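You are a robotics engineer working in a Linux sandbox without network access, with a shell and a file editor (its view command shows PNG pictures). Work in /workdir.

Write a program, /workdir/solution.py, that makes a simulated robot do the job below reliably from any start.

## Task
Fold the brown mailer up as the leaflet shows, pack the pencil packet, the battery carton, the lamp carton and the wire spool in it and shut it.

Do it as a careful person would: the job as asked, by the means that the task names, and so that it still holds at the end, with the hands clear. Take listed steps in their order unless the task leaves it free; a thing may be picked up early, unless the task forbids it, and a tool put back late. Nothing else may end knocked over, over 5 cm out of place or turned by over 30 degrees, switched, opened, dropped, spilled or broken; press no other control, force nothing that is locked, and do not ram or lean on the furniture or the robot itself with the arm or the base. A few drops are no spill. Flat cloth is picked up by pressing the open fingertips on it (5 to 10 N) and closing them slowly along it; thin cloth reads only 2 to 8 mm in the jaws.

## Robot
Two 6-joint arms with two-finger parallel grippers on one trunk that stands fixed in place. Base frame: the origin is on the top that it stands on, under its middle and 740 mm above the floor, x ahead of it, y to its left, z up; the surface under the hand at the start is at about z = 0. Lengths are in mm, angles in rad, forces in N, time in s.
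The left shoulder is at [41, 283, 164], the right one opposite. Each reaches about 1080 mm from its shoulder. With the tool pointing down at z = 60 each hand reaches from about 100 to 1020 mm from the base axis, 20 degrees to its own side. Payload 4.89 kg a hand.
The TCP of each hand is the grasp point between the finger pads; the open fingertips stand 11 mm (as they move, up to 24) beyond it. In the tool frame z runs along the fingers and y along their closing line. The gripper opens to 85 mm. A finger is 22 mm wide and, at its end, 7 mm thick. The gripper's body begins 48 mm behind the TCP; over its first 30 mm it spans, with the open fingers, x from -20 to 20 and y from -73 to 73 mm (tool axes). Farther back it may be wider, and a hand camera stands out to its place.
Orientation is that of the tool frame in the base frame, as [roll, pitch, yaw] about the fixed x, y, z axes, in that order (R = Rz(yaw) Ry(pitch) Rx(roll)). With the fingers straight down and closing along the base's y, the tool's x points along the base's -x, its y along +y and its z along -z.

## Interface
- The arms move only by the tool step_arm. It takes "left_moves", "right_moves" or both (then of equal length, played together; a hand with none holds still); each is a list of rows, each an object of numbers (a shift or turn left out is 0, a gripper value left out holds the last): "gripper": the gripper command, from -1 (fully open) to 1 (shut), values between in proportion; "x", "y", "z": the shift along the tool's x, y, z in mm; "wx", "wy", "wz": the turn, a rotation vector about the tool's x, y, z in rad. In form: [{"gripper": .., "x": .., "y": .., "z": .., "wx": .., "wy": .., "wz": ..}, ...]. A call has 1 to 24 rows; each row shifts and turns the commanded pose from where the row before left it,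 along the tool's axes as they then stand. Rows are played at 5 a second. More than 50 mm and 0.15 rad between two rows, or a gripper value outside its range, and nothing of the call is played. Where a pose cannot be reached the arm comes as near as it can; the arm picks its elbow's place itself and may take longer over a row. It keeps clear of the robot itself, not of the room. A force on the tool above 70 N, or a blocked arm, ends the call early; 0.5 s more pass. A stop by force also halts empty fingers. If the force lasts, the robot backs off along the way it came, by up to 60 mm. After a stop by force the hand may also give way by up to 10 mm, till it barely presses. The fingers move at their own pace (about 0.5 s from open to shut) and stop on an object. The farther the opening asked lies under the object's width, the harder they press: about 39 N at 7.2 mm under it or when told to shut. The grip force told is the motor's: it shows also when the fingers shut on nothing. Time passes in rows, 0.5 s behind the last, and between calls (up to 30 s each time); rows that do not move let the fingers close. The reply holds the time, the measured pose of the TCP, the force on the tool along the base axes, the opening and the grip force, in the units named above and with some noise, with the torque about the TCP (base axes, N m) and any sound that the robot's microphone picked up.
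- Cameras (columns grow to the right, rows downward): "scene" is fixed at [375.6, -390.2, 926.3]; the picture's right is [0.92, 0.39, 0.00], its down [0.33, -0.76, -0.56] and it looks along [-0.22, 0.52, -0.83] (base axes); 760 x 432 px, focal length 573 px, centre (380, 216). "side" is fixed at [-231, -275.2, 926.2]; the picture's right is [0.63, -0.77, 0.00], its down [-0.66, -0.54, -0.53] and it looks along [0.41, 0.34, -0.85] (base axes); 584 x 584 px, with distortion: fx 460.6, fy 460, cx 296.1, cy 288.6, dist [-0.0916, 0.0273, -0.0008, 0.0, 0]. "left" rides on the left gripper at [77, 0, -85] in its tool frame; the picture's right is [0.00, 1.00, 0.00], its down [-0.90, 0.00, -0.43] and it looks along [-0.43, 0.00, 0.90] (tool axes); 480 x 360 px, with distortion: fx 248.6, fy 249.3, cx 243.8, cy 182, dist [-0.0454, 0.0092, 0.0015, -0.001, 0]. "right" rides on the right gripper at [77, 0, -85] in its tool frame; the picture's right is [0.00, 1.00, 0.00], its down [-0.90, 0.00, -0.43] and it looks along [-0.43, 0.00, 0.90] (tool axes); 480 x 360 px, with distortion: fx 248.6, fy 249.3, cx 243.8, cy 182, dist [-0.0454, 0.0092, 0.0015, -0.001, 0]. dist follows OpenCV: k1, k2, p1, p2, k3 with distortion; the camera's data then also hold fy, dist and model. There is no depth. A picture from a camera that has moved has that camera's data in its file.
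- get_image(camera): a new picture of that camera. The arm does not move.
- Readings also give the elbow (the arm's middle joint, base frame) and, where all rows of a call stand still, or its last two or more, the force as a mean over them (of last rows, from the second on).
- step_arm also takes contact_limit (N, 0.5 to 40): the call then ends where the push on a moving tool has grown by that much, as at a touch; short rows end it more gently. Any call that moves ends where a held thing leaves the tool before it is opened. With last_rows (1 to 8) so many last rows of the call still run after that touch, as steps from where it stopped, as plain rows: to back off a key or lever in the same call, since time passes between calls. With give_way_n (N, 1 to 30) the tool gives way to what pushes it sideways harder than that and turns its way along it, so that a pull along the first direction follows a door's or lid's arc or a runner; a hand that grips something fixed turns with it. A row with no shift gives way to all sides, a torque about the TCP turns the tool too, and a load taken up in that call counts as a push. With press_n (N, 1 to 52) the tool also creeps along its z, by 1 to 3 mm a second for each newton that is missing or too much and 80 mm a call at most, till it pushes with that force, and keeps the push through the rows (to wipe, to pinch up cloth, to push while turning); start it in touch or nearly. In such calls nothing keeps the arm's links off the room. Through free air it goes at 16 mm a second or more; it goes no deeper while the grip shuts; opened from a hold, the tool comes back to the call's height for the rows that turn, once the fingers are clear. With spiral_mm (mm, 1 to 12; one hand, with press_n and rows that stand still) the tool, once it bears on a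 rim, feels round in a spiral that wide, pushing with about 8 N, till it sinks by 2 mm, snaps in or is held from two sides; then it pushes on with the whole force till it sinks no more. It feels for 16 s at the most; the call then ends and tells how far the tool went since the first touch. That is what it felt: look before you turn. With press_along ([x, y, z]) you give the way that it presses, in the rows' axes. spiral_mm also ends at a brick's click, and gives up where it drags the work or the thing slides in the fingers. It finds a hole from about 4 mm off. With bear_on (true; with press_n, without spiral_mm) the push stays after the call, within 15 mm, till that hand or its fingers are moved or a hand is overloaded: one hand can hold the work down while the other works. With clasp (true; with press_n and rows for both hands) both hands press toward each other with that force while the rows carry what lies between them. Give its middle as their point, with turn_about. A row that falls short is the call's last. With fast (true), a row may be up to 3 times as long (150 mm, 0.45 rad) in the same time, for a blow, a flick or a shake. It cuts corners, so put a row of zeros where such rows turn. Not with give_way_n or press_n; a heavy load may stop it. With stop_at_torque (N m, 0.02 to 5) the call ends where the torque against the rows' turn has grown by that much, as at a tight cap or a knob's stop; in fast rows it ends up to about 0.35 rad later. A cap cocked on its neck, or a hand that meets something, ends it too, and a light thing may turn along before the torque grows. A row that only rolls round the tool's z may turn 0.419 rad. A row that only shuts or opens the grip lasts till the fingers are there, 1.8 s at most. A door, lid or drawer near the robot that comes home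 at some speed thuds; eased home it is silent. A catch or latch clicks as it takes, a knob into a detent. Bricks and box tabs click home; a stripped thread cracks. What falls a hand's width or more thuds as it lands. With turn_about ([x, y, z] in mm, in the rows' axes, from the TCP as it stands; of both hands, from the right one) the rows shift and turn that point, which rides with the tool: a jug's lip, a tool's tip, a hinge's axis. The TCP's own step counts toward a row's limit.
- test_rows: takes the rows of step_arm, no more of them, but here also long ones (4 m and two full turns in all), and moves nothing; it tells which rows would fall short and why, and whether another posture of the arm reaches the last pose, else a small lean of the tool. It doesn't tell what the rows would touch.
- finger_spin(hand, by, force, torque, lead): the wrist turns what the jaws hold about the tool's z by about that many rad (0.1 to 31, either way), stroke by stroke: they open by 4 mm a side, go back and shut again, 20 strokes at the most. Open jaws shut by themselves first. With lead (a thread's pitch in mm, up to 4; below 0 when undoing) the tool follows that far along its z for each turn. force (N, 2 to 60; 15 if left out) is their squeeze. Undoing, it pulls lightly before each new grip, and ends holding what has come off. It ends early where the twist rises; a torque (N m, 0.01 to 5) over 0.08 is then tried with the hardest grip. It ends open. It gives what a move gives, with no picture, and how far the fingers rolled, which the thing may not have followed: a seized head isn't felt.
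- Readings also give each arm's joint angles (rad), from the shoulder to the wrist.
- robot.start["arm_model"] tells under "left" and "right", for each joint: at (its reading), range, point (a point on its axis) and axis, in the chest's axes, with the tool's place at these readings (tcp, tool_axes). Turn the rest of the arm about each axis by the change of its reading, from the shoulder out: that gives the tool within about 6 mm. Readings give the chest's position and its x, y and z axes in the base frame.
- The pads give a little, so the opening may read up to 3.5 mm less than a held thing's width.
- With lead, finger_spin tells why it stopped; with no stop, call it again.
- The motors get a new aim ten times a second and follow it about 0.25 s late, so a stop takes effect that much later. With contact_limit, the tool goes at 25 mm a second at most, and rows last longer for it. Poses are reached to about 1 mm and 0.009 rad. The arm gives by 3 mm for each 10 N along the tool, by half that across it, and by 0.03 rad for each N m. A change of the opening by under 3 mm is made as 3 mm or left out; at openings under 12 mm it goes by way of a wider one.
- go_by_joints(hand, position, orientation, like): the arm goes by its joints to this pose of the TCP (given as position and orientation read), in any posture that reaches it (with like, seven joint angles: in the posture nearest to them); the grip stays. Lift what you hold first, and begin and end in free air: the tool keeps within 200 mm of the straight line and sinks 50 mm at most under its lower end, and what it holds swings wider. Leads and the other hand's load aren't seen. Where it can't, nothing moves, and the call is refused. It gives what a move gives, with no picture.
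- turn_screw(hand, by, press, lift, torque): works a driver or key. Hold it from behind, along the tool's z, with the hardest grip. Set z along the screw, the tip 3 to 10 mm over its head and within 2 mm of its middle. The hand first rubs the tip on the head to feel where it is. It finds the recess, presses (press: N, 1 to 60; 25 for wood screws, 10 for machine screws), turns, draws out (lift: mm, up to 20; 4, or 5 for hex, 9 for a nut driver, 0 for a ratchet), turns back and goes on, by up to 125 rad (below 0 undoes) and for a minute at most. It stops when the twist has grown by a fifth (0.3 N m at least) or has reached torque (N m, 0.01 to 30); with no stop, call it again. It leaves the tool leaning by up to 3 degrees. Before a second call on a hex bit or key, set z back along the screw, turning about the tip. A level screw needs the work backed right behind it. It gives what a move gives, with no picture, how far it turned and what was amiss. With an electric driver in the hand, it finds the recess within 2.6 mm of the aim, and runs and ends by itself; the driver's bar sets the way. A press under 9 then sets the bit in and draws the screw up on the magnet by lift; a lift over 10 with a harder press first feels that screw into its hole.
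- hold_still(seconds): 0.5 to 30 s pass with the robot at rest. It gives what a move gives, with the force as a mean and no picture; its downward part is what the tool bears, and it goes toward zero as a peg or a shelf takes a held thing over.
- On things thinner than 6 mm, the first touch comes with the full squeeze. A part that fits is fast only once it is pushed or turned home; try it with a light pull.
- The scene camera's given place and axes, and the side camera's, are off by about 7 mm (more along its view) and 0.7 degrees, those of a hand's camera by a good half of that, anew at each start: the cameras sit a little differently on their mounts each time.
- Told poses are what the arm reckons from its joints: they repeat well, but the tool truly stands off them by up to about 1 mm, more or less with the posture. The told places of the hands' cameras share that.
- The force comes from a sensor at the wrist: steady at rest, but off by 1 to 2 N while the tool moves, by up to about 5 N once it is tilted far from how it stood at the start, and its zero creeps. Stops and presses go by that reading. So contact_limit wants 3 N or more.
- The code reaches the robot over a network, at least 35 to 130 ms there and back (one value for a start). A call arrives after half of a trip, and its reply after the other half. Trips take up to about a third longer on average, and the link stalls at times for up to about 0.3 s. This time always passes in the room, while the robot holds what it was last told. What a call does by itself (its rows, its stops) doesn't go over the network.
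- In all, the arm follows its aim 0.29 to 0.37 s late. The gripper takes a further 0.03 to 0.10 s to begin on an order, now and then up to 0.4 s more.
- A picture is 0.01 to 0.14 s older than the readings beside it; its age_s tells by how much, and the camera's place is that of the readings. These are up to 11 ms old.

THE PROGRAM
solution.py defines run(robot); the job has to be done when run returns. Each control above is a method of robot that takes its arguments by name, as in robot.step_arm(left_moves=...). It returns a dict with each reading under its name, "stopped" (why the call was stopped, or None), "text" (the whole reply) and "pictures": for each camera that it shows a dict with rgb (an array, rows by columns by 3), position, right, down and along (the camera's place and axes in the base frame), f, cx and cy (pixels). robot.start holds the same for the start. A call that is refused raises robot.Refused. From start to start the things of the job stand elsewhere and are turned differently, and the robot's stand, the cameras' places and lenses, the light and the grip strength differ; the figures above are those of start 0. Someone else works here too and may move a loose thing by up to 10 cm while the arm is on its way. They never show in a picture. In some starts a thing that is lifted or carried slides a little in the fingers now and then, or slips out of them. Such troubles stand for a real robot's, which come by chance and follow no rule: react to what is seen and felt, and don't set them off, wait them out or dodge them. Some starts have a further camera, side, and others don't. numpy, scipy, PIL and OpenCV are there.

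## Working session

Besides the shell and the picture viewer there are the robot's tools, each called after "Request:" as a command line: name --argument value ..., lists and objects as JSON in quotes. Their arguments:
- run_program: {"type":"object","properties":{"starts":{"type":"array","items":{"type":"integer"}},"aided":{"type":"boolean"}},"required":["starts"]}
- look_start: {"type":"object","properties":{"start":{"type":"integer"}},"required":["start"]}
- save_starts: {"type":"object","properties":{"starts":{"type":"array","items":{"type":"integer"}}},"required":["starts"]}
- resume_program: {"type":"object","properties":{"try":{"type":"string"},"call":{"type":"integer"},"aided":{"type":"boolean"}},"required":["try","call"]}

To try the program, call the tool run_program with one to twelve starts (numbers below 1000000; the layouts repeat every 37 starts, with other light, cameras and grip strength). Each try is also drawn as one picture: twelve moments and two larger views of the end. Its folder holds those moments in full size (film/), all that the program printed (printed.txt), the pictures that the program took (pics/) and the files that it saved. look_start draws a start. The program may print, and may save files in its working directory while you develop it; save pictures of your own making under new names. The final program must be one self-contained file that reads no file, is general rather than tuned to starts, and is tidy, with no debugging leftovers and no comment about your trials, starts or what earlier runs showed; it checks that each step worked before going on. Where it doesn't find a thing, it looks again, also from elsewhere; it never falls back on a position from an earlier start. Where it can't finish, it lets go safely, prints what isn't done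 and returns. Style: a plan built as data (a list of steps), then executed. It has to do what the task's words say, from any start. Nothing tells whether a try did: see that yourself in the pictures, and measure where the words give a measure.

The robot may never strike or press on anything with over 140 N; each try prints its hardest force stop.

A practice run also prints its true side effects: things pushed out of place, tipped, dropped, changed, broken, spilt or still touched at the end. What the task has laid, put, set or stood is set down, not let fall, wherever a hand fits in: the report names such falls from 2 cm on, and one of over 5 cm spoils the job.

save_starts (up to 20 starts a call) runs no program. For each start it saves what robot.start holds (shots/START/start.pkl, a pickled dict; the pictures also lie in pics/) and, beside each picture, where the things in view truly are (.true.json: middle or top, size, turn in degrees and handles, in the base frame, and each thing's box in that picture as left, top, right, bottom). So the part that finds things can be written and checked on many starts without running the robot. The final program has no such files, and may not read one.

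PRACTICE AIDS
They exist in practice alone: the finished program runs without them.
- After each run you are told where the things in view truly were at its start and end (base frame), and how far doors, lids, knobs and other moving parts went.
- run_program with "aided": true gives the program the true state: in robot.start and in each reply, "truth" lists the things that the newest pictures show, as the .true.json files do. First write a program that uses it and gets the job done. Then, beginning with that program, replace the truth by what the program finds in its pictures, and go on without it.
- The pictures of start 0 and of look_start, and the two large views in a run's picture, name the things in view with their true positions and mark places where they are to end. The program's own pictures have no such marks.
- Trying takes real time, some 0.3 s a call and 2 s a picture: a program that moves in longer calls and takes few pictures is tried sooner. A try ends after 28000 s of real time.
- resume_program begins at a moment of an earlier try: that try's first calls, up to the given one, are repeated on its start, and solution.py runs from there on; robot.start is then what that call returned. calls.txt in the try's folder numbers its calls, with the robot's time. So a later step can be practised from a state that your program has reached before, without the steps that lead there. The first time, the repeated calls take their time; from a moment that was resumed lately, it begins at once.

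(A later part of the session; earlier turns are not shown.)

Request:
run_program --starts '[184,160,161,162,163,164,165,166,167,178]'

```text
start 184: the program ran to its end; ended at 939 s after 543 calls; force stops 0; side effects: none; picture: runs/118_start184/film.png
truly, at the start (base frame, mm): brown mailer middle [50.0, 176.0, 2.0], turned -67.0 degrees; pencil packet middle [212.0, -155.0, 13.0], turned -88.0 degrees; battery carton middle [151.0, -143.0, 14.0], turned -96.0 degrees; lamp carton middle [87.0, -164.0, 13.0], turned -85.0 degrees; wire spool middle [22.0, -145.0, 14.0], turned -91.0 degrees; mailer leaflet middle [614.0, 178.0, 133.0], turned -93.0 degrees; orange t-shirt middle [359.0, -441.0, 39.0], its own corners (two of the hem, then the upper outer ends) [[419.0, -417.0, 5.0], [368.0, -464.0, 5.0], [251.0, -431.0, 5.0], [334.0, -402.0, 5.0]], the middle of its top edge [343.0, -419.0, 80.0], 17% lying open; shirt tub middle [340.0, -455.0, 35.0], turned 0.0 degrees; calculator middle [620.0, -475.0, 10.0], turned -102.0 degrees; grey work board middle [555.0, 155.0, 700.0], turned -90.0 degrees; tower base middle [555.0, 155.0, 708.0], turned -90.0 degrees; small generator middle [475.0, 43.0, 723.0], turned 90.0 degrees; brown mailer tuck flap middle [293.0, 281.0, 2.0], turned to -0.0 degrees (shut 90.0, open 0.0); spacer sleeve middle [545.0, 325.0, 712.0], turned -90.0 degrees; half pencil middle [545.0, 270.0, 736.0], turned -70.0 degrees; spacer sleeve middle [490.0, 325.0, 712.0], turned -90.0 degrees
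truly, at the end (base frame, mm): brown mailer middle [276.0, 102.0, 2.0], turned -97.0 degrees; pencil packet middle [287.0, 156.0, 12.0], turned -7.0 degrees; brown mailer inside top [280.0, 101.0, 3.0], turned -97.0 degrees; battery carton middle [293.0, 43.0, 13.0], turned 2.0 degrees; lamp carton middle [297.0, 101.0, 12.0], turned -8.0 degrees; wire spool middle [245.0, 76.0, 13.0], turned -110.0 degrees; brown mailer right wall top middle [264.0, 7.0, 65.0], turned to 81.8 degrees (shut 90.0, open 0.0); brown mailer left wall top middle [288.0, 196.0, 65.0], turned to 84.6 degrees (shut 90.0, open 0.0); brown mailer right back ear middle [296.0, 4.0, 31.0], turned to 89.5 degrees (shut 90.0, open 0.0); brown mailer right lid wing middle [265.0, 15.0, 39.0], turned to 89.2 degrees (shut 90.0, open 0.0); brown mailer right outer wall middle [263.0, 4.0, 33.0], turned to 89.6 degrees (shut 90.0, open 0.0); brown mailer right inner wall middle [264.0, 11.0, 35.0], turned to 97.4 degrees (shut 90.0, open 0.0); brown mailer left outer wall middle [288.0, 200.0, 33.0], turned to 89.6 degrees (shut 90.0, open 0.0); brown mailer left lid wing middle [287.0, 188.0, 39.0], turned to 89.2 degrees (shut 90.0, open 0.0); brown mailer left inner wall middle [287.0, 193.0, 34.0], turned to 94.7 degrees (shut 90.0, open 0.0); brown mailer right front ear middle [231.0, 12.0, 32.0], turned to 89.5 degrees (shut 90.0, open 0.0)
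truly, parts that move: brown mailer tuck flap turns from 90 (shut) to 0 (open) degrees: -0 at the start, -42.1 to 116.9 on the way, 88.4 at the end; brown mailer right lid wing turns from 90 (shut) to 0 (open) degrees: 0 at the start, -0.1 to 172 on the way, 89.2 at the end; brown mailer lid turns from 90 (shut) to 0 (open) degrees: -0 at the start, -59.4 to 91.2 on the way, 91.2 at the end; brown mailer left lid wing turns from 90 (shut) to 0 (open) degrees: 0 at the start, -0.6 to 172 on the way, 89.2 at the end; brown mailer back wall turns from 90 (shut) to 0 (open) degrees: -0 at the start, -0.1 to 147.6 on the way, 91.1 at the end; brown mailer right back ear turns from 90 (shut) to 0 (open) degrees: 0 at the start, -27.7 to 158.9 on the way, 89.5 at the end; brown mailer left back ear turns from 90 (shut) to 0 (open) degrees: 0 at the start, -27.7 to 172 on the way, 89.5 at the end; brown mailer right outer wall turns from 90 (shut) to 0 (open) degrees: -0 at the start, -0.1 to 97.4 on the way, 89.6 at the end
The mailer is folded, packed and shut.

start 160: the program ran to its end; ended at 922 s after 551 calls; force stops 0; side effects: none; picture: runs/118_start160/film.png
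truly, at the start (base frame, mm): brown mailer middle [83.0, 228.0, 2.0], turned -81.0 degrees; pencil packet middle [224.0, -159.0, 13.0], turned -86.0 degrees; brown mailer inside top [87.0, 229.0, 3.0], turned -81.0 degrees; battery carton middle [162.0, -148.0, 14.0], turned -94.0 degrees; lamp carton middle [99.0, -171.0, 13.0], turned -83.0 degrees; wire spool middle [34.0, -153.0, 14.0], turned -89.0 degrees; mailer leaflet middle [588.0, 203.0, 133.0], turned -82.0 degrees; brown mailer tuck flap middle [344.0, 271.0, 2.0], turned to -0.0 degrees (shut 90.0, open 0.0); calculator middle [620.0, -475.0, 10.0], turned -102.0 degrees; orange t-shirt middle [359.0, -441.0, 39.0], its own corners (two of the hem, then the upper outer ends) [[419.0, -417.0, 5.0], [368.0, -464.0, 5.0], [251.0, -431.0, 5.0], [334.0, -402.0, 5.0]], the middle of its top edge [343.0, -419.0, 80.0], 17% lying open; wind scoop middle [589.0, -136.0, 713.0], turned -1.0 degrees; brown mailer lid middle [260.0, 257.0, 2.0], turned to -0.0 degrees (shut 90.0, open 0.0); spindle cap middle [475.0, -131.0, 700.0], turned 90.0 degrees; brown mailer left lid wing middle [243.0, 366.0, 2.0], turned to 0.0 degrees (shut 90.0, open 0.0)
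truly, at the end (base frame, mm): brown mailer middle [273.0, 105.0, 2.0], turned -98.0 degrees; pencil packet middle [283.0, 161.0, 12.0], turned -8.0 degrees; brown mailer inside top [277.0, 105.0, 3.0], turned -98.0 degrees; battery carton middle [289.0, 47.0, 13.0], turned 0.0 degrees; lamp carton middle [293.0, 106.0, 12.0], turned -8.0 degrees; wire spool middle [241.0, 82.0, 13.0], turned -110.0 degrees; brown mailer right wall top middle [260.0, 11.0, 65.0], turned to 81.3 degrees (shut 90.0, open 0.0); brown mailer left wall top middle [286.0, 200.0, 65.0], turned to 84.9 degrees (shut 90.0, open 0.0); brown mailer right back ear middle [292.0, 7.0, 31.0], turned to 89.5 degrees (shut 90.0, open 0.0); brown mailer right lid wing middle [262.0, 18.0, 39.0], turned to 89.1 degrees (shut 90.0, open 0.0); brown mailer right outer wall middle [260.0, 8.0, 33.0], turned to 89.6 degrees (shut 90.0, open 0.0); brown mailer right inner wall middle [261.0, 15.0, 35.0], turned to 98.0 degrees (shut 90.0, open 0.0); brown mailer left back ear middle [318.0, 195.0, 31.0], turned to 89.5 degrees (shut 90.0, open 0.0); brown mailer left outer wall middle [286.0, 203.0, 33.0], turned to 89.6 degrees (shut 90.0, open 0.0); brown mailer left lid wing middle [285.0, 192.0, 39.0], turned to 89.1 degrees (shut 90.0, open 0.0); brown mailer left inner wall middle [285.0, 196.0, 34.0], turned to 94.4 degrees (shut 90.0, open 0.0)
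truly, parts that move: brown mailer tuck flap turns from 90 (shut) to 0 (open) degrees: -0 at the start, -42 to 117.3 on the way, 88.4 at the end; brown mailer lid turns from 90 (shut) to 0 (open) degrees: -0 at the start, -59.6 to 91.2 on the way, 91.2 at the end; brown mailer left lid wing turns from 90 (shut) to 0 (open) degrees: 0 at the start, -0.7 to 172 on the way, 89.1 at the end; brown mailer right lid wing turns from 90 (shut) to 0 (open) degrees: 0 at the start, -0.1 to 172 on the way, 89.1 at the end; brown mailer back wall turns from 90 (shut) to 0 (open) degrees: -0 at the start, -0.1 to 147.8 on the way, 91.1 at the end; brown mailer right back ear turns from 90 (shut) to 0 (open) degrees: 0 at the start, -28.1 to 160 on the way, 89.5 at the end; brown mailer right outer wall turns from 90 (shut) to 0 (open) degrees: -0 at the start, -0.1 to 97.4 on the way, 89.6 at the end; brown mailer left back ear turns from 90 (shut) to 0 (open) degrees: 0 at the start, -28.1 to 172 on the way, 89.5 at the end
The mailer is folded, packed and shut.

start 161: the program ran to its end; ended at 880 s after 555 calls; force stops 0; side effects: none; picture: runs/118_start161/film.png
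truly, at the start (base frame, mm): brown mailer middle [145.0, 161.0, 2.0], turned -119.0 degrees; pencil packet middle [207.0, -150.0, 13.0], turned -88.0 degrees; brown mailer inside top [149.0, 159.0, 3.0], turned -119.0 degrees; battery carton middle [145.0, -136.0, 14.0], turned -96.0 degrees; lamp carton middle [82.0, -157.0, 13.0], turned -85.0 degrees; wire spool middle [17.0, -138.0, 14.0], turned -91.0 degrees; mailer leaflet middle [622.0, 78.0, 133.0], turned -91.0 degrees; brown mailer left lid wing middle [356.0, 171.0, 2.0], turned to 0.0 degrees (shut 90.0, open 0.0); grey work board middle [555.0, 155.0, 700.0], turned -90.0 degrees; brown mailer tuck flap middle [377.0, 33.0, 2.0], turned to -0.0 degrees (shut 90.0, open 0.0); brown mailer left back ear middle [282.0, 224.0, 2.0], turned to 0.0 degrees (shut 90.0, open 0.0); orange t-shirt middle [359.0, -441.0, 39.0], its own corners (two of the hem, then the upper outer ends) [[419.0, -417.0, 5.0], [368.0, -464.0, 5.0], [251.0, -431.0, 5.0], [334.0, -402.0, 5.0]], the middle of its top edge [343.0, -419.0, 80.0], 17% lying open; brown mailer lid middle [302.0, 75.0, 2.0], turned to -0.0 degrees (shut 90.0, open 0.0); brown mailer back wall middle [225.0, 118.0, 2.0], turned to -0.0 degrees (shut 90.0, open 0.0); shirt tub middle [340.0, -455.0, 35.0], turned 0.0 degrees; calculator middle [620.0, -475.0, 10.0], turned -102.0 degrees
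truly, at the end (base frame, mm): brown mailer middle [274.0, 103.0, 2.0], turned -96.0 degrees; pencil packet middle [285.0, 158.0, 12.0], turned -5.0 degrees; brown mailer inside top [278.0, 103.0, 3.0], turned -96.0 degrees; battery carton middle [293.0, 46.0, 13.0], turned 0.0 degrees; lamp carton middle [295.0, 103.0, 12.0], turned -6.0 degrees; wire spool middle [243.0, 77.0, 13.0], turned -113.0 degrees; brown mailer right wall top middle [265.0, 9.0, 65.0], turned to 83.8 degrees (shut 90.0, open 0.0); brown mailer left wall top middle [283.0, 198.0, 64.0], turned to 93.0 degrees (shut 90.0, open 0.0); brown mailer right back ear middle [297.0, 6.0, 31.0], turned to 89.5 degrees (shut 90.0, open 0.0); brown mailer right lid wing middle [266.0, 16.0, 39.0], turned to 89.1 degrees (shut 90.0, open 0.0); brown mailer right outer wall middle [265.0, 5.0, 33.0], turned to 89.6 degrees (shut 90.0, open 0.0); brown mailer right inner wall middle [265.0, 12.0, 34.0], turned to 95.5 degrees (shut 90.0, open 0.0); brown mailer left back ear middle [315.0, 195.0, 31.0], turned to 89.5 degrees (shut 90.0, open 0.0); brown mailer left outer wall middle [284.0, 201.0, 33.0], turned to 89.6 degrees (shut 90.0, open 0.0); brown mailer left lid wing middle [283.0, 190.0, 39.0], turned to 89.0 degrees (shut 90.0, open 0.0); brown mailer left inner wall middle [283.0, 194.0, 33.0], turned to 86.3 degrees (shut 90.0, open 0.0)
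truly, parts that move: brown mailer left lid wing turns from 90 (shut) to 0 (open) degrees: 0 at the start, -0.7 to 172 on the way, 89 at the end; brown mailer tuck flap turns from 90 (shut) to 0 (open) degrees: -0 at the start, -41.5 to 116.8 on the way, 88.3 at the end; brown mailer left back ear turns from 90 (shut) to 0 (open) degrees: 0 at the start, -23.1 to 172 on the way, 89.5 at the end; brown mailer lid turns from 90 (shut) to 0 (open) degrees: -0 at the start, -58 to 91.3 on the way, 91.3 at the end; brown mailer back wall turns from 90 (shut) to 0 (open) degrees: -0 at the start, -0 to 146.1 on the way, 91 at the end; brown mailer left wall top turns from 90 (shut) to 0 (open) degrees: 0 at the start, 0 to 98.4 on the way, 93 at the end; brown mailer left inner wall turns from 90 (shut) to 0 (open) degrees: 0 at the start, 0 to 108.6 on the way, 86.3 at the end; brown mailer right lid wing turns from 90 (shut) to 0 (open) degrees: 0 at the start, 0 to 172 on the way, 89.1 at the end
The mailer is folded, packed and shut.

start 162: the program ran to its end; ended at 940 s after 538 calls; force stops 0; side effects: none; picture: runs/118_start162/film.png
truly, at the start (base frame, mm): brown mailer middle [93.0, 203.0, 2.0], turned -107.0 degrees; pencil packet middle [211.0, -174.0, 13.0], turned -88.0 degrees; brown mailer inside top [97.0, 202.0, 3.0], turned -107.0 degrees; battery carton middle [150.0, -161.0, 14.0], turned -96.0 degrees; lamp carton middle [86.0, -182.0, 13.0], turned -85.0 degrees; wire spool middle [22.0, -164.0, 14.0], turned -91.0 degrees; mailer leaflet middle [535.0, 103.0, 133.0], turned -91.0 degrees; brown mailer tuck flap middle [346.0, 124.0, 2.0], turned to -0.0 degrees (shut 90.0, open 0.0); calculator middle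 [620.0, -475.0, 10.0], turned -102.0 degrees; orange t-shirt middle [359.0, -441.0, 39.0], its own corners (two of the hem, then the upper outer ends) [[419.0, -417.0, 5.0], [368.0, -464.0, 5.0], [251.0, -431.0, 5.0], [334.0, -402.0, 5.0]], the middle of its top edge [343.0, -419.0, 80.0], 17% lying open; brown mailer left lid wing middle [298.0, 255.0, 2.0], turned to 0.0 degrees (shut 90.0, open 0.0); brown mailer lid middle [265.0, 150.0, 2.0], turned to -0.0 degrees (shut 90.0, open 0.0); grey work board middle [555.0, 155.0, 700.0], turned -90.0 degrees; shirt tub middle [340.0, -455.0, 35.0], turned 0.0 degrees; brown mailer right lid wing middle [232.0, 44.0, 2.0], turned to 0.0 degrees (shut 90.0, open 0.0)
truly, at the end (base frame, mm): brown mailer middle [275.0, 104.0, 2.0], turned -97.0 degrees; pencil packet middle [284.0, 161.0, 12.0], turned -5.0 degrees; brown mailer inside top [279.0, 104.0, 3.0], turned -97.0 degrees; battery carton middle [296.0, 47.0, 13.0], turned 8.0 degrees; lamp carton middle [298.0, 108.0, 12.0], turned -7.0 degrees; wire spool middle [245.0, 81.0, 13.0], turned -110.0 degrees; brown mailer right wall top middle [264.0, 9.0, 65.0], turned to 83.5 degrees (shut 90.0, open 0.0); brown mailer left wall top middle [286.0, 199.0, 65.0], turned to 85.1 degrees (shut 90.0, open 0.0); brown mailer right back ear middle [296.0, 6.0, 31.0], turned to 89.5 degrees (shut 90.0, open 0.0); brown mailer right lid wing middle [265.0, 17.0, 39.0], turned to 89.2 degrees (shut 90.0, open 0.0); brown mailer right outer wall middle [263.0, 6.0, 33.0], turned to 89.6 degrees (shut 90.0, open 0.0); brown mailer right inner wall middle [264.0, 13.0, 34.0], turned to 95.8 degrees (shut 90.0, open 0.0); brown mailer left outer wall middle [287.0, 202.0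, 33.0], turned to 89.6 degrees (shut 90.0, open 0.0); brown mailer left back ear middle [318.0, 195.0, 31.0], turned to 89.5 degrees (shut 90.0, open 0.0); brown mailer left lid wing middle [286.0, 191.0, 39.0], turned to 89.3 degrees (shut 90.0, open 0.0); brown mailer left inner wall middle [286.0, 195.0, 34.0], turned to 94.2 degrees (shut 90.0, open 0.0)
truly, parts that move: brown mailer tuck flap turns from 90 (shut) to 0 (open) degrees: -0 at the start, -41.9 to 117.5 on the way, 88.5 at the end; brown mailer left lid wing turns from 90 (shut) to 0 (open) degrees: 0 at the start, -0.5 to 172 on the way, 89.3 at the end; brown mailer lid turns from 90 (shut) to 0 (open) degrees: -0 at the start, -59.6 to 91.1 on the way, 91.1 at the end; brown mailer right lid wing turns from 90 (shut) to 0 (open) degrees: 0 at the start, -2 to 172 on the way, 89.2 at the end; brown mailer left back ear turns from 90 (shut) to 0 (open) degrees: 0 at the start, -27 to 172 on the way, 89.5 at the end; brown mailer back wall turns from 90 (shut) to 0 (open) degrees: -0 at the start, -0 to 147.3 on the way, 91.2 at the end; brown mailer left outer wall turns from 90 (shut) to 0 (open) degrees: -0 at the start, -0 to 90.5 on the way, 89.6 at the end; brown mailer left wall top turns from 90 (shut) to 0 (open) degrees: 0 at the start, 0 to 86.7 on the way, 85.1 at the end
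The mailer is folded, packed and shut.

start 163: the program ran to its end; ended at 943 s after 535 calls; force stops 0; side effects: none; picture: runs/118_start163/film.png
truly, at the start (base frame, mm): brown mailer middle [50.0, 188.0, 2.0], turned -80.0 degrees; pencil packet middle [210.0, -141.0, 13.0], turned -88.0 degrees; brown mailer inside top [54.0, 189.0, 3.0], turned -80.0 degrees; battery carton middle [148.0, -128.0, 14.0], turned -96.0 degrees; lamp carton middle [85.0, -149.0, 13.0], turned -85.0 degrees; wire spool middle [20.0, -131.0, 14.0], turned -91.0 degrees; mailer leaflet middle [572.0, 107.0, 133.0], turned -77.0 degrees; brown mailer tuck flap middle [311.0, 232.0, 2.0], turned to -0.0 degrees (shut 90.0, open 0.0); calculator middle [620.0, -475.0, 10.0], turned -102.0 degrees; brown mailer right lid wing middle [246.0, 109.0, 2.0], turned to 0.0 degrees (shut 90.0, open 0.0); brown mailer lid middle [227.0, 218.0, 2.0], turned to -0.0 degrees (shut 90.0, open 0.0); orange t-shirt middle [359.0, -441.0, 39.0], its own corners (two of the hem, then the upper outer ends) [[419.0, -417.0, 5.0], [368.0, -464.0, 5.0], [251.0, -431.0, 5.0], [334.0, -402.0, 5.0]], the middle of its top edge [343.0, -419.0, 80.0], 17% lying open; brown mailer left lid wing middle [209.0, 327.0, 2.0], turned to 0.0 degrees (shut 90.0, open 0.0); grey work board middle [555.0, 155.0, 700.0], turned -90.0 degrees; tower base middle [555.0, 155.0, 708.0], turned -90.0 degrees
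truly, at the end (base frame, mm): brown mailer middle [278.0, 106.0, 2.0], turned -97.0 degrees; pencil packet middle [287.0, 160.0, 12.0], turned -7.0 degrees; brown mailer inside top [282.0, 105.0, 3.0], turned -97.0 degrees; battery carton middle [296.0, 48.0, 13.0], turned 5.0 degrees; lamp carton middle [299.0, 106.0, 12.0], turned -7.0 degrees; wire spool middle [247.0, 82.0, 13.0], turned -110.0 degrees; brown mailer right wall top middle [266.0, 11.0, 65.0], turned to 84.7 degrees (shut 90.0, open 0.0); brown mailer left wall top middle [289.0, 200.0, 64.0], turned to 93.4 degrees (shut 90.0, open 0.0); brown mailer right back ear middle [298.0, 7.0, 31.0], turned to 89.5 degrees (shut 90.0, open 0.0); brown mailer right lid wing middle [268.0, 19.0, 39.0], turned to 89.2 degrees (shut 90.0, open 0.0); brown mailer right outer wall middle [266.0, 8.0, 33.0], turned to 89.6 degrees (shut 90.0, open 0.0); brown mailer right inner wall middle [267.0, 15.0, 34.0], turned to 94.6 degrees (shut 90.0, open 0.0); brown mailer left outer wall middle [290.0, 203.0, 33.0], turned to 89.6 degrees (shut 90.0, open 0.0); brown mailer left lid wing middle [289.0, 192.0, 39.0], turned to 89.3 degrees (shut 90.0, open 0.0); brown mailer left inner wall middle [289.0, 196.0, 33.0], turned to 85.9 degrees (shut 90.0, open 0.0); brown mailer right front ear middle [233.0, 15.0, 32.0], turned to 89.5 degrees (shut 90.0, open 0.0)
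truly, parts that move: brown mailer tuck flap turns from 90 (shut) to 0 (open) degrees: -0 at the start, -42.4 to 117 on the way, 88.4 at the end; brown mailer right lid wing turns from 90 (shut) to 0 (open) degrees: 0 at the start, 0 to 172 on the way, 89.2 at the end; brown mailer lid turns from 90 (shut) to 0 (open) degrees: -0 at the start, -59.8 to 91.2 on the way, 91.2 at the end; brown mailer left lid wing turns from 90 (shut) to 0 (open) degrees: 0 at the start, -0.9 to 172 on the way, 89.3 at the end; brown mailer back wall turns from 90 (shut) to 0 (open) degrees: -0 at the start, -0.1 to 147.6 on the way, 91.1 at the end; brown mailer right back ear turns from 90 (shut) to 0 (open) degrees: 0 at the start, -27.7 to 159.3 on the way, 89.5 at the end; brown mailer left back ear turns from 90 (shut) to 0 (open) degrees: 0 at the start, -27.7 to 172 on the way, 89.5 at the end; brown mailer right outer wall turns from 90 (shut) to 0 (open) degrees: -0 at the start, -0.1 to 97.9 on the way, 89.6 at the end
The mailer is folded, packed and shut.

start 164: the program ran to its end; ended at 941 s after 548 calls; force stops 0; side effects: none; picture: runs/118_start164/film.png
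truly, at the start (base frame, mm): brown mailer middle [134.0, 161.0, 2.0], turned -113.0 degrees; pencil packet middle [215.0, -167.0, 13.0], turned -87.0 degrees; brown mailer inside top [137.0, 160.0, 3.0], turned -113.0 degrees; battery carton middle [153.0, -154.0, 14.0], turned -95.0 degrees; lamp carton middle [90.0, -176.0, 13.0], turned -84.0 degrees; wire spool middle [25.0, -157.0, 14.0], turned -90.0 degrees; mailer leaflet middle [593.0, 49.0, 133.0], turned -99.0 degrees; calculator middle [620.0, -475.0, 10.0], turned -102.0 degrees; brown mailer tuck flap middle [378.0, 59.0, 2.0], turned to -0.0 degrees (shut 90.0, open 0.0); brown mailer left lid wing middle [343.0, 193.0, 2.0], turned to 0.0 degrees (shut 90.0, open 0.0); brown mailer lid middle [299.0, 92.0, 2.0], turned to -0.0 degrees (shut 90.0, open 0.0); orange t-shirt middle [359.0, -441.0, 39.0], its own corners (two of the hem, then the upper outer ends) [[419.0, -417.0, 5.0], [368.0, -464.0, 5.0], [251.0, -431.0, 5.0], [334.0, -402.0, 5.0]], the middle of its top edge [343.0, -419.0, 80.0], 17% lying open; brown mailer left back ear middle [263.0, 238.0, 2.0], turned to 0.0 degrees (shut 90.0, open 0.0); shirt tub middle [340.0, -455.0, 35.0], turned 0.0 degrees; brown mailer right lid wing middle [257.0, -10.0, 2.0], turned to 0.0 degrees (shut 90.0, open 0.0); brown mailer back wall middle [217.0, 126.0, 2.0], turned to -0.0 degrees (shut 90.0, open 0.0)
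truly, at the end (base frame, mm): brown mailer middle [278.0, 104.0, 2.0], turned -97.0 degrees; pencil packet middle [290.0, 160.0, 12.0], turned -5.0 degrees; brown mailer inside top [282.0, 103.0, 3.0], turned -97.0 degrees; battery carton middle [296.0, 46.0, 13.0], turned 0.0 degrees; lamp carton middle [301.0, 106.0, 12.0], turned -7.0 degrees; wire spool middle [249.0, 79.0, 13.0], turned -110.0 degrees; brown mailer right wall top middle [267.0, 9.0, 65.0], turned to 84.5 degrees (shut 90.0, open 0.0); brown mailer left wall top middle [290.0, 198.0, 64.0], turned to 93.2 degrees (shut 90.0, open 0.0); brown mailer right back ear middle [299.0, 5.0, 31.0], turned to 89.5 degrees (shut 90.0, open 0.0); brown mailer right lid wing middle [269.0, 17.0, 39.0], turned to 89.1 degrees (shut 90.0, open 0.0); brown mailer right outer wall middle [267.0, 6.0, 33.0], turned to 89.6 degrees (shut 90.0, open 0.0); brown mailer right inner wall middle [268.0, 13.0, 34.0], turned to 94.8 degrees (shut 90.0, open 0.0); brown mailer left back ear middle [321.0, 194.0, 31.0], turned to 89.5 degrees (shut 90.0, open 0.0); brown mailer left outer wall middle [290.0, 201.0, 33.0], turned to 89.6 degrees (shut 90.0, open 0.0); brown mailer left lid wing middle [289.0, 190.0, 39.0], turned to 89.1 degrees (shut 90.0, open 0.0); brown mailer left inner wall middle [289.0, 194.0, 33.0], turned to 86.1 degrees (shut 90.0, open 0.0)
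truly, parts that move: brown mailer tuck flap turns from 90 (shut) to 0 (open) degrees: -0 at the start, -42.4 to 116.9 on the way, 88.4 at the end; brown mailer left lid wing turns from 90 (shut) to 0 (open) degrees: 0 at the start, -0.8 to 172 on the way, 89.1 at the end; brown mailer lid turns from 90 (shut) to 0 (open) degrees: -0 at the start, -58.6 to 91.2 on the way, 91.2 at the end; brown mailer left back ear turns from 90 (shut) to 0 (open) degrees: 0 at the start, -27 to 172 on the way, 89.5 at the end; brown mailer right lid wing turns from 90 (shut) to 0 (open) degrees: 0 at the start, 0 to 172 on the way, 89.1 at the end; brown mailer back wall turns from 90 (shut) to 0 (open) degrees: -0 at the start, -0 to 147.4 on the way, 91.1 at the end; brown mailer left inner wall turns from 90 (shut) to 0 (open) degrees: 0 at the start, 0 to 109 on the way, 86.1 at the end; brown mailer left wall top turns from 90 (shut) to 0 (open) degrees: 0 at the start, 0 to 98.3 on the way, 93.2 at the end
The mailer is folded, packed and shut.

start 165: the program ran to its end; ended at 919 s after 537 calls; force stops 0; side effects: none; picture: runs/118_start165/film.png
truly, at the start (base frame, mm): brown mailer middle [55.0, 222.0, 2.0], turned -103.0 degrees; pencil packet middle [208.0, -143.0, 13.0], turned -88.0 degrees; brown mailer inside top [59.0, 221.0, 3.0], turned -103.0 degrees; battery carton middle [146.0, -130.0, 14.0], turned -96.0 degrees; lamp carton middle [83.0, -151.0, 13.0], turned -85.0 degrees; wire spool middle [18.0, -132.0, 14.0], turned -91.0 degrees; mailer leaflet middle [529.0, 82.0, 133.0], turned -92.0 degrees; calculator middle [620.0, -475.0, 10.0], turned -102.0 degrees; brown mailer left lid wing middle [255.0, 290.0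, 2.0], turned to 0.0 degrees (shut 90.0, open 0.0); brown mailer tuck flap middle [313.0, 163.0, 2.0], turned to -0.0 degrees (shut 90.0, open 0.0); orange t-shirt middle [359.0, -441.0, 39.0], its own corners (two of the hem, then the upper outer ends) [[419.0, -417.0, 5.0], [368.0, -464.0, 5.0], [251.0, -431.0, 5.0], [334.0, -402.0, 5.0]], the middle of its top edge [343.0, -419.0, 80.0], 17% lying open; brown mailer lid middle [230.0, 182.0, 2.0], turned to -0.0 degrees (shut 90.0, open 0.0); shirt tub middle [340.0, -455.0, 35.0], turned 0.0 degrees; brown mailer left back ear middle [169.0, 320.0, 2.0], turned to 0.0 degrees (shut 90.0, open 0.0)
truly, at the end (base frame, mm): brown mailer middle [276.0, 105.0, 2.0], turned -97.0 degrees; pencil packet middle [286.0, 160.0, 12.0], turned -7.0 degrees; brown mailer inside top [279.0, 104.0, 3.0], turned -97.0 degrees; battery carton middle [293.0, 46.0, 13.0], turned -2.0 degrees; lamp carton middle [295.0, 105.0, 12.0], turned -7.0 degrees; wire spool middle [243.0, 80.0, 13.0], turned -110.0 degrees; brown mailer right wall top middle [264.0, 10.0, 65.0], turned to 84.1 degrees (shut 90.0, open 0.0); brown mailer left wall top middle [287.0, 199.0, 65.0], turned to 90.1 degrees (shut 90.0, open 0.0); brown mailer right back ear middle [296.0, 6.0, 31.0], turned to 89.5 degrees (shut 90.0, open 0.0); brown mailer right lid wing middle [266.0, 18.0, 39.0], turned to 89.1 degrees (shut 90.0, open 0.0); brown mailer right outer wall middle [264.0, 7.0, 33.0], turned to 89.6 degrees (shut 90.0, open 0.0); brown mailer right inner wall middle [264.0, 14.0, 34.0], turned to 95.2 degrees (shut 90.0, open 0.0); brown mailer left back ear middle [319.0, 195.0, 31.0], turned to 89.5 degrees (shut 90.0, open 0.0); brown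 mailer left outer wall middle [287.0, 202.0, 33.0], turned to 89.6 degrees (shut 90.0, open 0.0); brown mailer left lid wing middle [287.0, 191.0, 39.0], turned to 89.1 degrees (shut 90.0, open 0.0); brown mailer left inner wall middle [287.0, 195.0, 34.0], turned to 89.2 degrees (shut 90.0, open 0.0)
truly, parts that move: brown mailer left lid wing turns from 90 (shut) to 0 (open) degrees: 0 at the start, -1.1 to 172 on the way, 89.1 at the end; brown mailer tuck flap turns from 90 (shut) to 0 (open) degrees: -0 at the start, -42 to 117.2 on the way, 88.4 at the end; brown mailer lid turns from 90 (shut) to 0 (open) degrees: -0 at the start, -60.1 to 91.2 on the way, 91.2 at the end; brown mailer left back ear turns from 90 (shut) to 0 (open) degrees: 0 at the start, -27.4 to 172 on the way, 89.5 at the end; brown mailer back wall turns from 90 (shut) to 0 (open) degrees: -0 at the start, -0 to 147.5 on the way, 91.1 at the end; brown mailer right lid wing turns from 90 (shut) to 0 (open) degrees: 0 at the start, 0 to 172 on the way, 89.1 at the end; brown mailer right back ear turns from 90 (shut) to 0 (open) degrees: 0 at the start, -27.4 to 160.7 on the way, 89.5 at the end; brown mailer left outer wall turns from 90 (shut) to 0 (open) degrees: -0 at the start, -0 to 90.4 on the way, 89.6 at the end
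The mailer is folded, packed and shut.

start 166: the program ran to its end; ended at 886 s after 538 calls; force stops 0; side effects: none; picture: runs/118_start166/film.png
truly, at the start (base frame, mm): brown mailer middle [55.0, 196.0, 2.0], turned -116.0 degrees; pencil packet middle [215.0, -165.0, 13.0], turned -87.0 degrees; brown mailer inside top [59.0, 194.0, 3.0], turned -116.0 degrees; battery carton middle [153.0, -153.0, 14.0], turned -95.0 degrees; lamp carton middle [90.0, -175.0, 13.0], turned -84.0 degrees; wire spool middle [25.0, -157.0, 14.0], turned -90.0 degrees; mailer leaflet middle [574.0, 112.0, 133.0], turned -97.0 degrees; calculator middle [620.0, -475.0, 10.0], turned -102.0 degrees; grey work board middle [555.0, 155.0, 700.0], turned -90.0 degrees; brown mailer tuck flap middle [293.0, 80.0, 2.0], turned to -0.0 degrees (shut 90.0, open 0.0); orange t-shirt middle [359.0, -441.0, 39.0], its own corners (two of the hem, then the upper outer ends) [[419.0, -417.0, 5.0], [368.0, -464.0, 5.0], [251.0, -431.0, 5.0], [334.0, -402.0, 5.0]], the middle of its top edge [343.0, -419.0, 80.0], 17% lying open; brown mailer left lid wing middle [265.0, 217.0, 2.0], turned to 0.0 degrees (shut 90.0, open 0.0); shirt tub middle [340.0, -455.0, 35.0], turned 0.0 degrees; brown mailer lid middle [217.0, 118.0, 2.0], turned to -0.0 degrees (shut 90.0, open 0.0)
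truly, at the end (base frame, mm): brown mailer middle [277.0, 103.0, 2.0], turned -97.0 degrees; pencil packet middle [287.0, 159.0, 12.0], turned -5.0 degrees; brown mailer inside top [281.0, 102.0, 3.0], turned -97.0 degrees; battery carton middle [293.0, 44.0, 13.0], turned 0.0 degrees; lamp carton middle [297.0, 106.0, 12.0], turned -7.0 degrees; wire spool middle [245.0, 79.0, 13.0], turned -109.0 degrees; brown mailer right wall top middle [265.0, 8.0, 65.0], turned to 85.6 degrees (shut 90.0, open 0.0); brown mailer left wall top middle [288.0, 197.0, 65.0], turned to 88.0 degrees (shut 90.0, open 0.0); brown mailer right back ear middle [297.0, 5.0, 31.0], turned to 89.5 degrees (shut 90.0, open 0.0); brown mailer right lid wing middle [267.0, 16.0, 39.0], turned to 89.1 degrees (shut 90.0, open 0.0); brown mailer right outer wall middle [265.0, 5.0, 33.0], turned to 89.6 degrees (shut 90.0, open 0.0); brown mailer right inner wall middle [265.0, 12.0, 34.0], turned to 93.7 degrees (shut 90.0, open 0.0); brown mailer left back ear middle [320.0, 193.0, 31.0], turned to 89.5 degrees (shut 90.0, open 0.0); brown mailer left outer wall middle [289.0, 201.0, 33.0], turned to 89.6 degrees (shut 90.0, open 0.0); brown mailer left lid wing middle [288.0, 190.0, 39.0], turned to 89.1 degrees (shut 90.0, open 0.0); brown mailer left inner wall middle [288.0, 194.0, 34.0], turned to 91.3 degrees (shut 90.0, open 0.0)
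truly, parts that move: brown mailer tuck flap turns from 90 (shut) to 0 (open) degrees: -0 at the start, -41.5 to 117.7 on the way, 88.2 at the end; brown mailer left lid wing turns from 90 (shut) to 0 (open) degrees: 0 at the start, -0.8 to 172 on the way, 89.1 at the end; brown mailer lid turns from 90 (shut) to 0 (open) degrees: -0 at the start, -60.5 to 91.3 on the way, 91.3 at the end; brown mailer left back ear turns from 90 (shut) to 0 (open) degrees: 0 at the start, -28 to 172 on the way, 89.5 at the end; brown mailer right lid wing turns from 90 (shut) to 0 (open) degrees: 0 at the start, -1.2 to 172 on the way, 89.1 at the end; brown mailer left inner wall turns from 90 (shut) to 0 (open) degrees: 0 at the start, 0 to 134 on the way, 91.3 at the end; brown mailer back wall turns from 90 (shut) to 0 (open) degrees: -0 at the start, -0 to 147.7 on the way, 91 at the end; brown mailer left outer wall turns from 90 (shut) to 0 (open) degrees: -0 at the start, -0 to 90.5 on the way, 89.6 at the end
The mailer is folded, packed and shut.

start 167: the program ran to its end; ended at 953 s after 556 calls; force stops 0; side effects: none; picture: runs/118_start167/film.png
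truly, at the start (base frame, mm): brown mailer middle [119.0, 160.0, 2.0], turned -73.0 degrees; pencil packet middle [215.0, -165.0, 13.0], turned -87.0 degrees; brown mailer inside top [123.0, 161.0, 3.0], turned -73.0 degrees; battery carton middle [153.0, -153.0, 14.0], turned -95.0 degrees; lamp carton middle [90.0, -175.0, 13.0], turned -84.0 degrees; wire spool middle [25.0, -157.0, 14.0], turned -90.0 degrees; mailer leaflet middle [579.0, 161.0, 133.0], turned -95.0 degrees; orange t-shirt middle [359.0, -441.0, 39.0], its own corners (two of the hem, then the upper outer ends) [[419.0, -417.0, 5.0], [368.0, -464.0, 5.0], [251.0, -431.0, 5.0], [334.0, -402.0, 5.0]], the middle of its top edge [343.0, -419.0, 80.0], 17% lying open; shirt tub middle [340.0, -455.0, 35.0], turned 0.0 degrees; calculator middle [620.0, -475.0, 10.0], turned -102.0 degrees; brown mailer right lid wing middle [324.0, 107.0, 2.0], turned to 0.0 degrees (shut 90.0, open 0.0); brown mailer tuck flap middle [372.0, 237.0, 2.0], turned to -0.0 degrees (shut 90.0, open 0.0); brown mailer lid middle [291.0, 212.0, 2.0], turned to -0.0 degrees (shut 90.0, open 0.0); brown mailer right back ear middle [240.0, 70.0, 2.0], turned to 0.0 degrees (shut 90.0, open 0.0)
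truly, at the end (base frame, mm): brown mailer middle [276.0, 105.0, 2.0], turned -97.0 degrees; pencil packet middle [287.0, 160.0, 12.0], turned -6.0 degrees; brown mailer inside top [280.0, 105.0, 3.0], turned -97.0 degrees; battery carton middle [295.0, 48.0, 13.0], turned -1.0 degrees; lamp carton middle [299.0, 99.0, 12.0], turned -7.0 degrees; wire spool middle [244.0, 80.0, 13.0], turned -109.0 degrees; brown mailer right wall top middle [265.0, 11.0, 65.0], turned to 84.1 degrees (shut 90.0, open 0.0); brown mailer left wall top middle [287.0, 200.0, 65.0], turned to 87.6 degrees (shut 90.0, open 0.0); brown mailer right back ear middle [297.0, 7.0, 31.0], turned to 89.5 degrees (shut 90.0, open 0.0); brown mailer right lid wing middle [267.0, 19.0, 39.0], turned to 89.3 degrees (shut 90.0, open 0.0); brown mailer right outer wall middle [265.0, 7.0, 33.0], turned to 89.6 degrees (shut 90.0, open 0.0); brown mailer right inner wall middle [266.0, 15.0, 34.0], turned to 95.2 degrees (shut 90.0, open 0.0); brown mailer left back ear middle [319.0, 196.0, 31.0], turned to 89.5 degrees (shut 90.0, open 0.0); brown mailer left outer wall middle [287.0, 203.0, 33.0], turned to 89.6 degrees (shut 90.0, open 0.0); brown mailer left lid wing middle [287.0, 192.0, 39.0], turned to 89.1 degrees (shut 90.0, open 0.0); brown mailer left inner wall middle [287.0, 196.0, 34.0], turned to 91.8 degrees (shut 90.0, open 0.0)
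truly, parts that move: brown mailer right lid wing turns from 90 (shut) to 0 (open) degrees: 0 at the start, -2.6 to 172 on the way, 89.3 at the end; brown mailer tuck flap turns from 90 (shut) to 0 (open) degrees: -0 at the start, -41.9 to 116.6 on the way, 88.4 at the end; brown mailer lid turns from 90 (shut) to 0 (open) degrees: -0 at the start, -58.9 to 91.2 on the way, 91.2 at the end; brown mailer right back ear turns from 90 (shut) to 0 (open) degrees: 0 at the start, -27.6 to 160.4 on the way, 89.5 at the end; brown mailer left lid wing turns from 90 (shut) to 0 (open) degrees: 0 at the start, -0.7 to 172 on the way, 89.1 at the end; brown mailer back wall turns from 90 (shut) to 0 (open) degrees: -0 at the start, -0.1 to 147.5 on the way, 91.1 at the end; brown mailer left back ear turns from 90 (shut) to 0 (open) degrees: 0 at the start, -27.6 to 172 on the way, 89.5 at the end; brown mailer right inner wall turns from 90 (shut) to 0 (open) degrees: 0 at the start, 0 to 138.7 on the way, 95.2 at the end
While trying to pack the battery carton: the left fingers shut to 0 mm; the battery carton is not in the box.
The mailer is folded, packed and shut.

start 178: the program ran to its end; ended at 961 s after 556 calls; force stops 0; side effects: none; picture: runs/118_start178/film.png
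truly, at the start (base frame, mm): brown mailer middle [100.0, 222.0, 2.0], turned -62.0 degrees; pencil packet middle [215.0, -165.0, 13.0], turned -87.0 degrees; brown mailer inside top [103.0, 223.0, 3.0], turned -62.0 degrees; battery carton middle [153.0, -153.0, 14.0], turned -95.0 degrees; lamp carton middle [90.0, -175.0, 13.0], turned -84.0 degrees; wire spool middle [25.0, -157.0, 14.0], turned -90.0 degrees; mailer leaflet middle [575.0, 141.0, 133.0], turned -98.0 degrees; brown mailer right lid wing middle [311.0, 208.0, 2.0], turned to 0.0 degrees (shut 90.0, open 0.0); orange t-shirt middle [359.0, -441.0, 39.0], its own corners (two of the hem, then the upper outer ends) [[419.0, -417.0, 5.0], [368.0, -464.0, 5.0], [251.0, -431.0, 5.0], [334.0, -402.0, 5.0]], the middle of its top edge [343.0, -419.0, 80.0], 17% lying open; brown mailer tuck flap middle [334.0, 345.0, 2.0], turned to -0.0 degrees (shut 90.0, open 0.0); shirt tub middle [340.0, -455.0, 35.0], turned 0.0 degrees; calculator middle [620.0, -475.0, 10.0], turned -102.0 degrees; brown mailer lid middle [258.0, 305.0, 2.0], turned to -0.0 degrees (shut 90.0, open 0.0); brown mailer right back ear middle [235.0, 156.0, 2.0], turned to 0.0 degrees (shut 90.0, open 0.0); spindle cap middle [475.0, -131.0, 700.0], turned 90.0 degrees; grey work board middle [555.0, 155.0, 700.0], turned -90.0 degrees
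truly, at the end (base frame, mm): brown mailer middle [275.0, 103.0, 2.0], turned -97.0 degrees; pencil packet middle [285.0, 159.0, 12.0], turned -5.0 degrees; brown mailer inside top [279.0, 103.0, 3.0], turned -97.0 degrees; battery carton middle [292.0, 47.0, 13.0], turned 0.0 degrees; lamp carton middle [298.0, 103.0, 12.0], turned -7.0 degrees; wire spool middle [245.0, 79.0, 13.0], turned -110.0 degrees; brown mailer right wall top middle [263.0, 9.0, 65.0], turned to 87.1 degrees (shut 90.0, open 0.0); brown mailer left wall top middle [286.0, 198.0, 64.0], turned to 93.2 degrees (shut 90.0, open 0.0); brown mailer right back ear middle [295.0, 5.0, 31.0], turned to 89.5 degrees (shut 90.0, open 0.0); brown mailer right lid wing middle [265.0, 16.0, 39.0], turned to 89.4 degrees (shut 90.0, open 0.0); brown mailer right outer wall middle [263.0, 5.0, 33.0], turned to 89.6 degrees (shut 90.0, open 0.0); brown mailer right inner wall middle [264.0, 12.0, 34.0], turned to 92.3 degrees (shut 90.0, open 0.0); brown mailer left outer wall middle [286.0, 201.0, 33.0], turned to 89.6 degrees (shut 90.0, open 0.0); brown mailer left lid wing middle [286.0, 190.0, 39.0], turned to 89.2 degrees (shut 90.0, open 0.0); brown mailer left inner wall middle [286.0, 194.0, 33.0], turned to 86.2 degrees (shut 90.0, open 0.0); brown mailer right front ear middle [230.0, 13.0, 32.0], turned to 89.5 degrees (shut 90.0, open 0.0)
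truly, parts that move: brown mailer right lid wing turns from 90 (shut) to 0 (open) degrees: 0 at the start, -0.1 to 172 on the way, 89.4 at the end; brown mailer tuck flap turns from 90 (shut) to 0 (open) degrees: -0 at the start, -42.6 to 116.9 on the way, 88.3 at the end; brown mailer lid turns from 90 (shut) to 0 (open) degrees: -0 at the start, -59.1 to 91.3 on the way, 91.3 at the end; brown mailer right back ear turns from 90 (shut) to 0 (open) degrees: 0 at the start, -27.8 to 158.3 on the way, 89.5 at the end; brown mailer back wall turns from 90 (shut) to 0 (open) degrees: -0 at the start, -0.1 to 147.6 on the way, 91.1 at the end; brown mailer left lid wing turns from 90 (shut) to 0 (open) degrees: 0 at the start, -0.8 to 172 on the way, 89.2 at the end; brown mailer right inner wall turns from 90 (shut) to 0 (open) degrees: 0 at the start, 0 to 138.4 on the way, 92.3 at the end; brown mailer right outer wall turns from 90 (shut) to 0 (open) degrees: -0 at the start, -0.1 to 97.6 on the way, 89.6 at the end
The mailer is folded, packed and shut.
```

View /workdir/runs/118_start167/film.png

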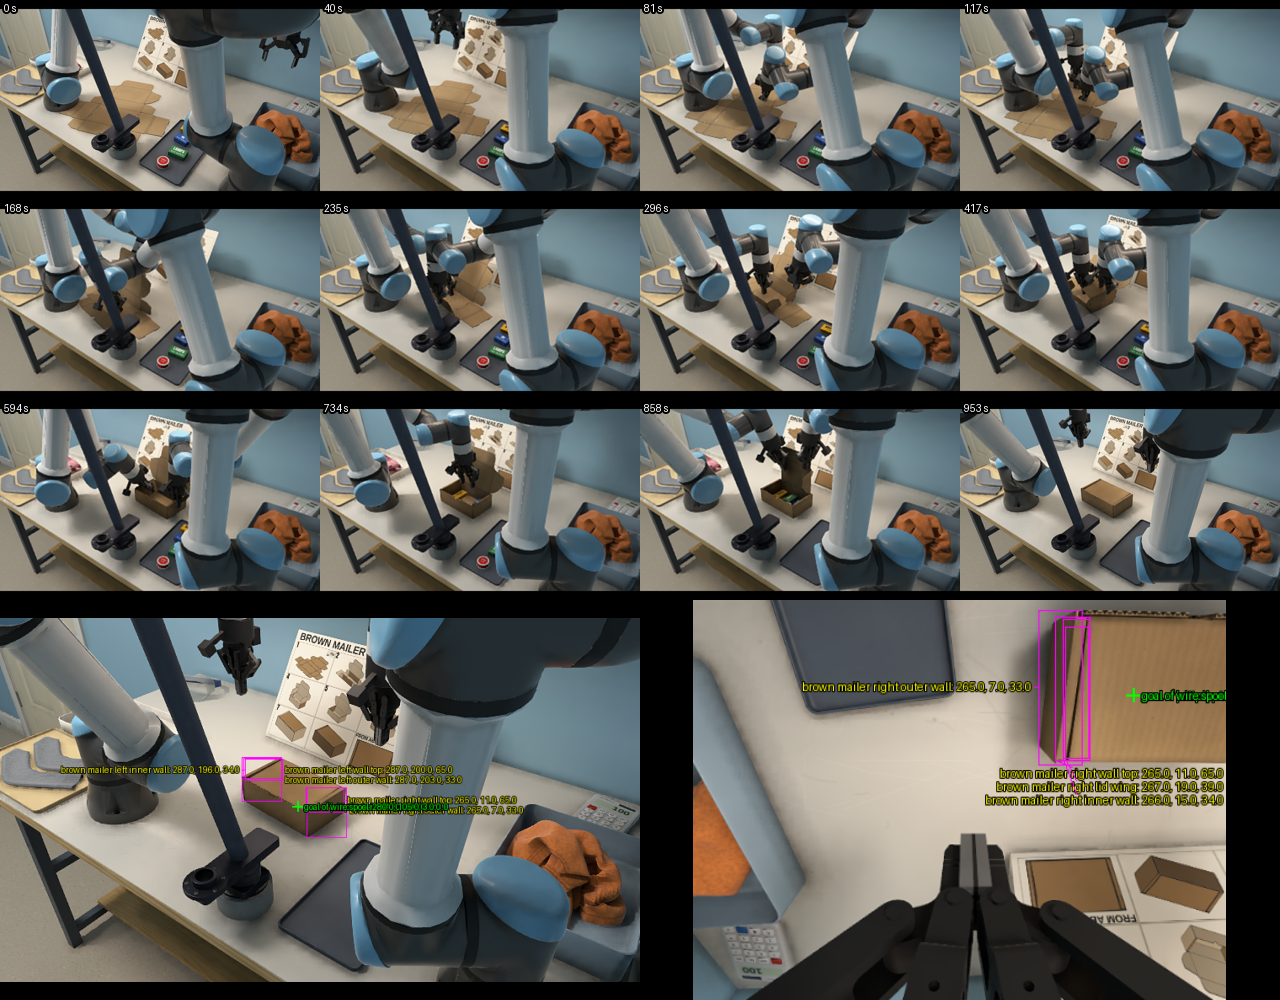

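```bash
cd /workdir; cat runs/118_start167/printed.txt; ls runs/118_start167; cmp solution.py dev/old/final_v4.py && echo same
```

```text
While trying to pack the battery carton: the left fingers shut to 0 mm; the battery carton is not in the box.
The mailer is folded, packed and shut.
calls.txt
film
film.png
pics
printed.txt
solution.py
same
```

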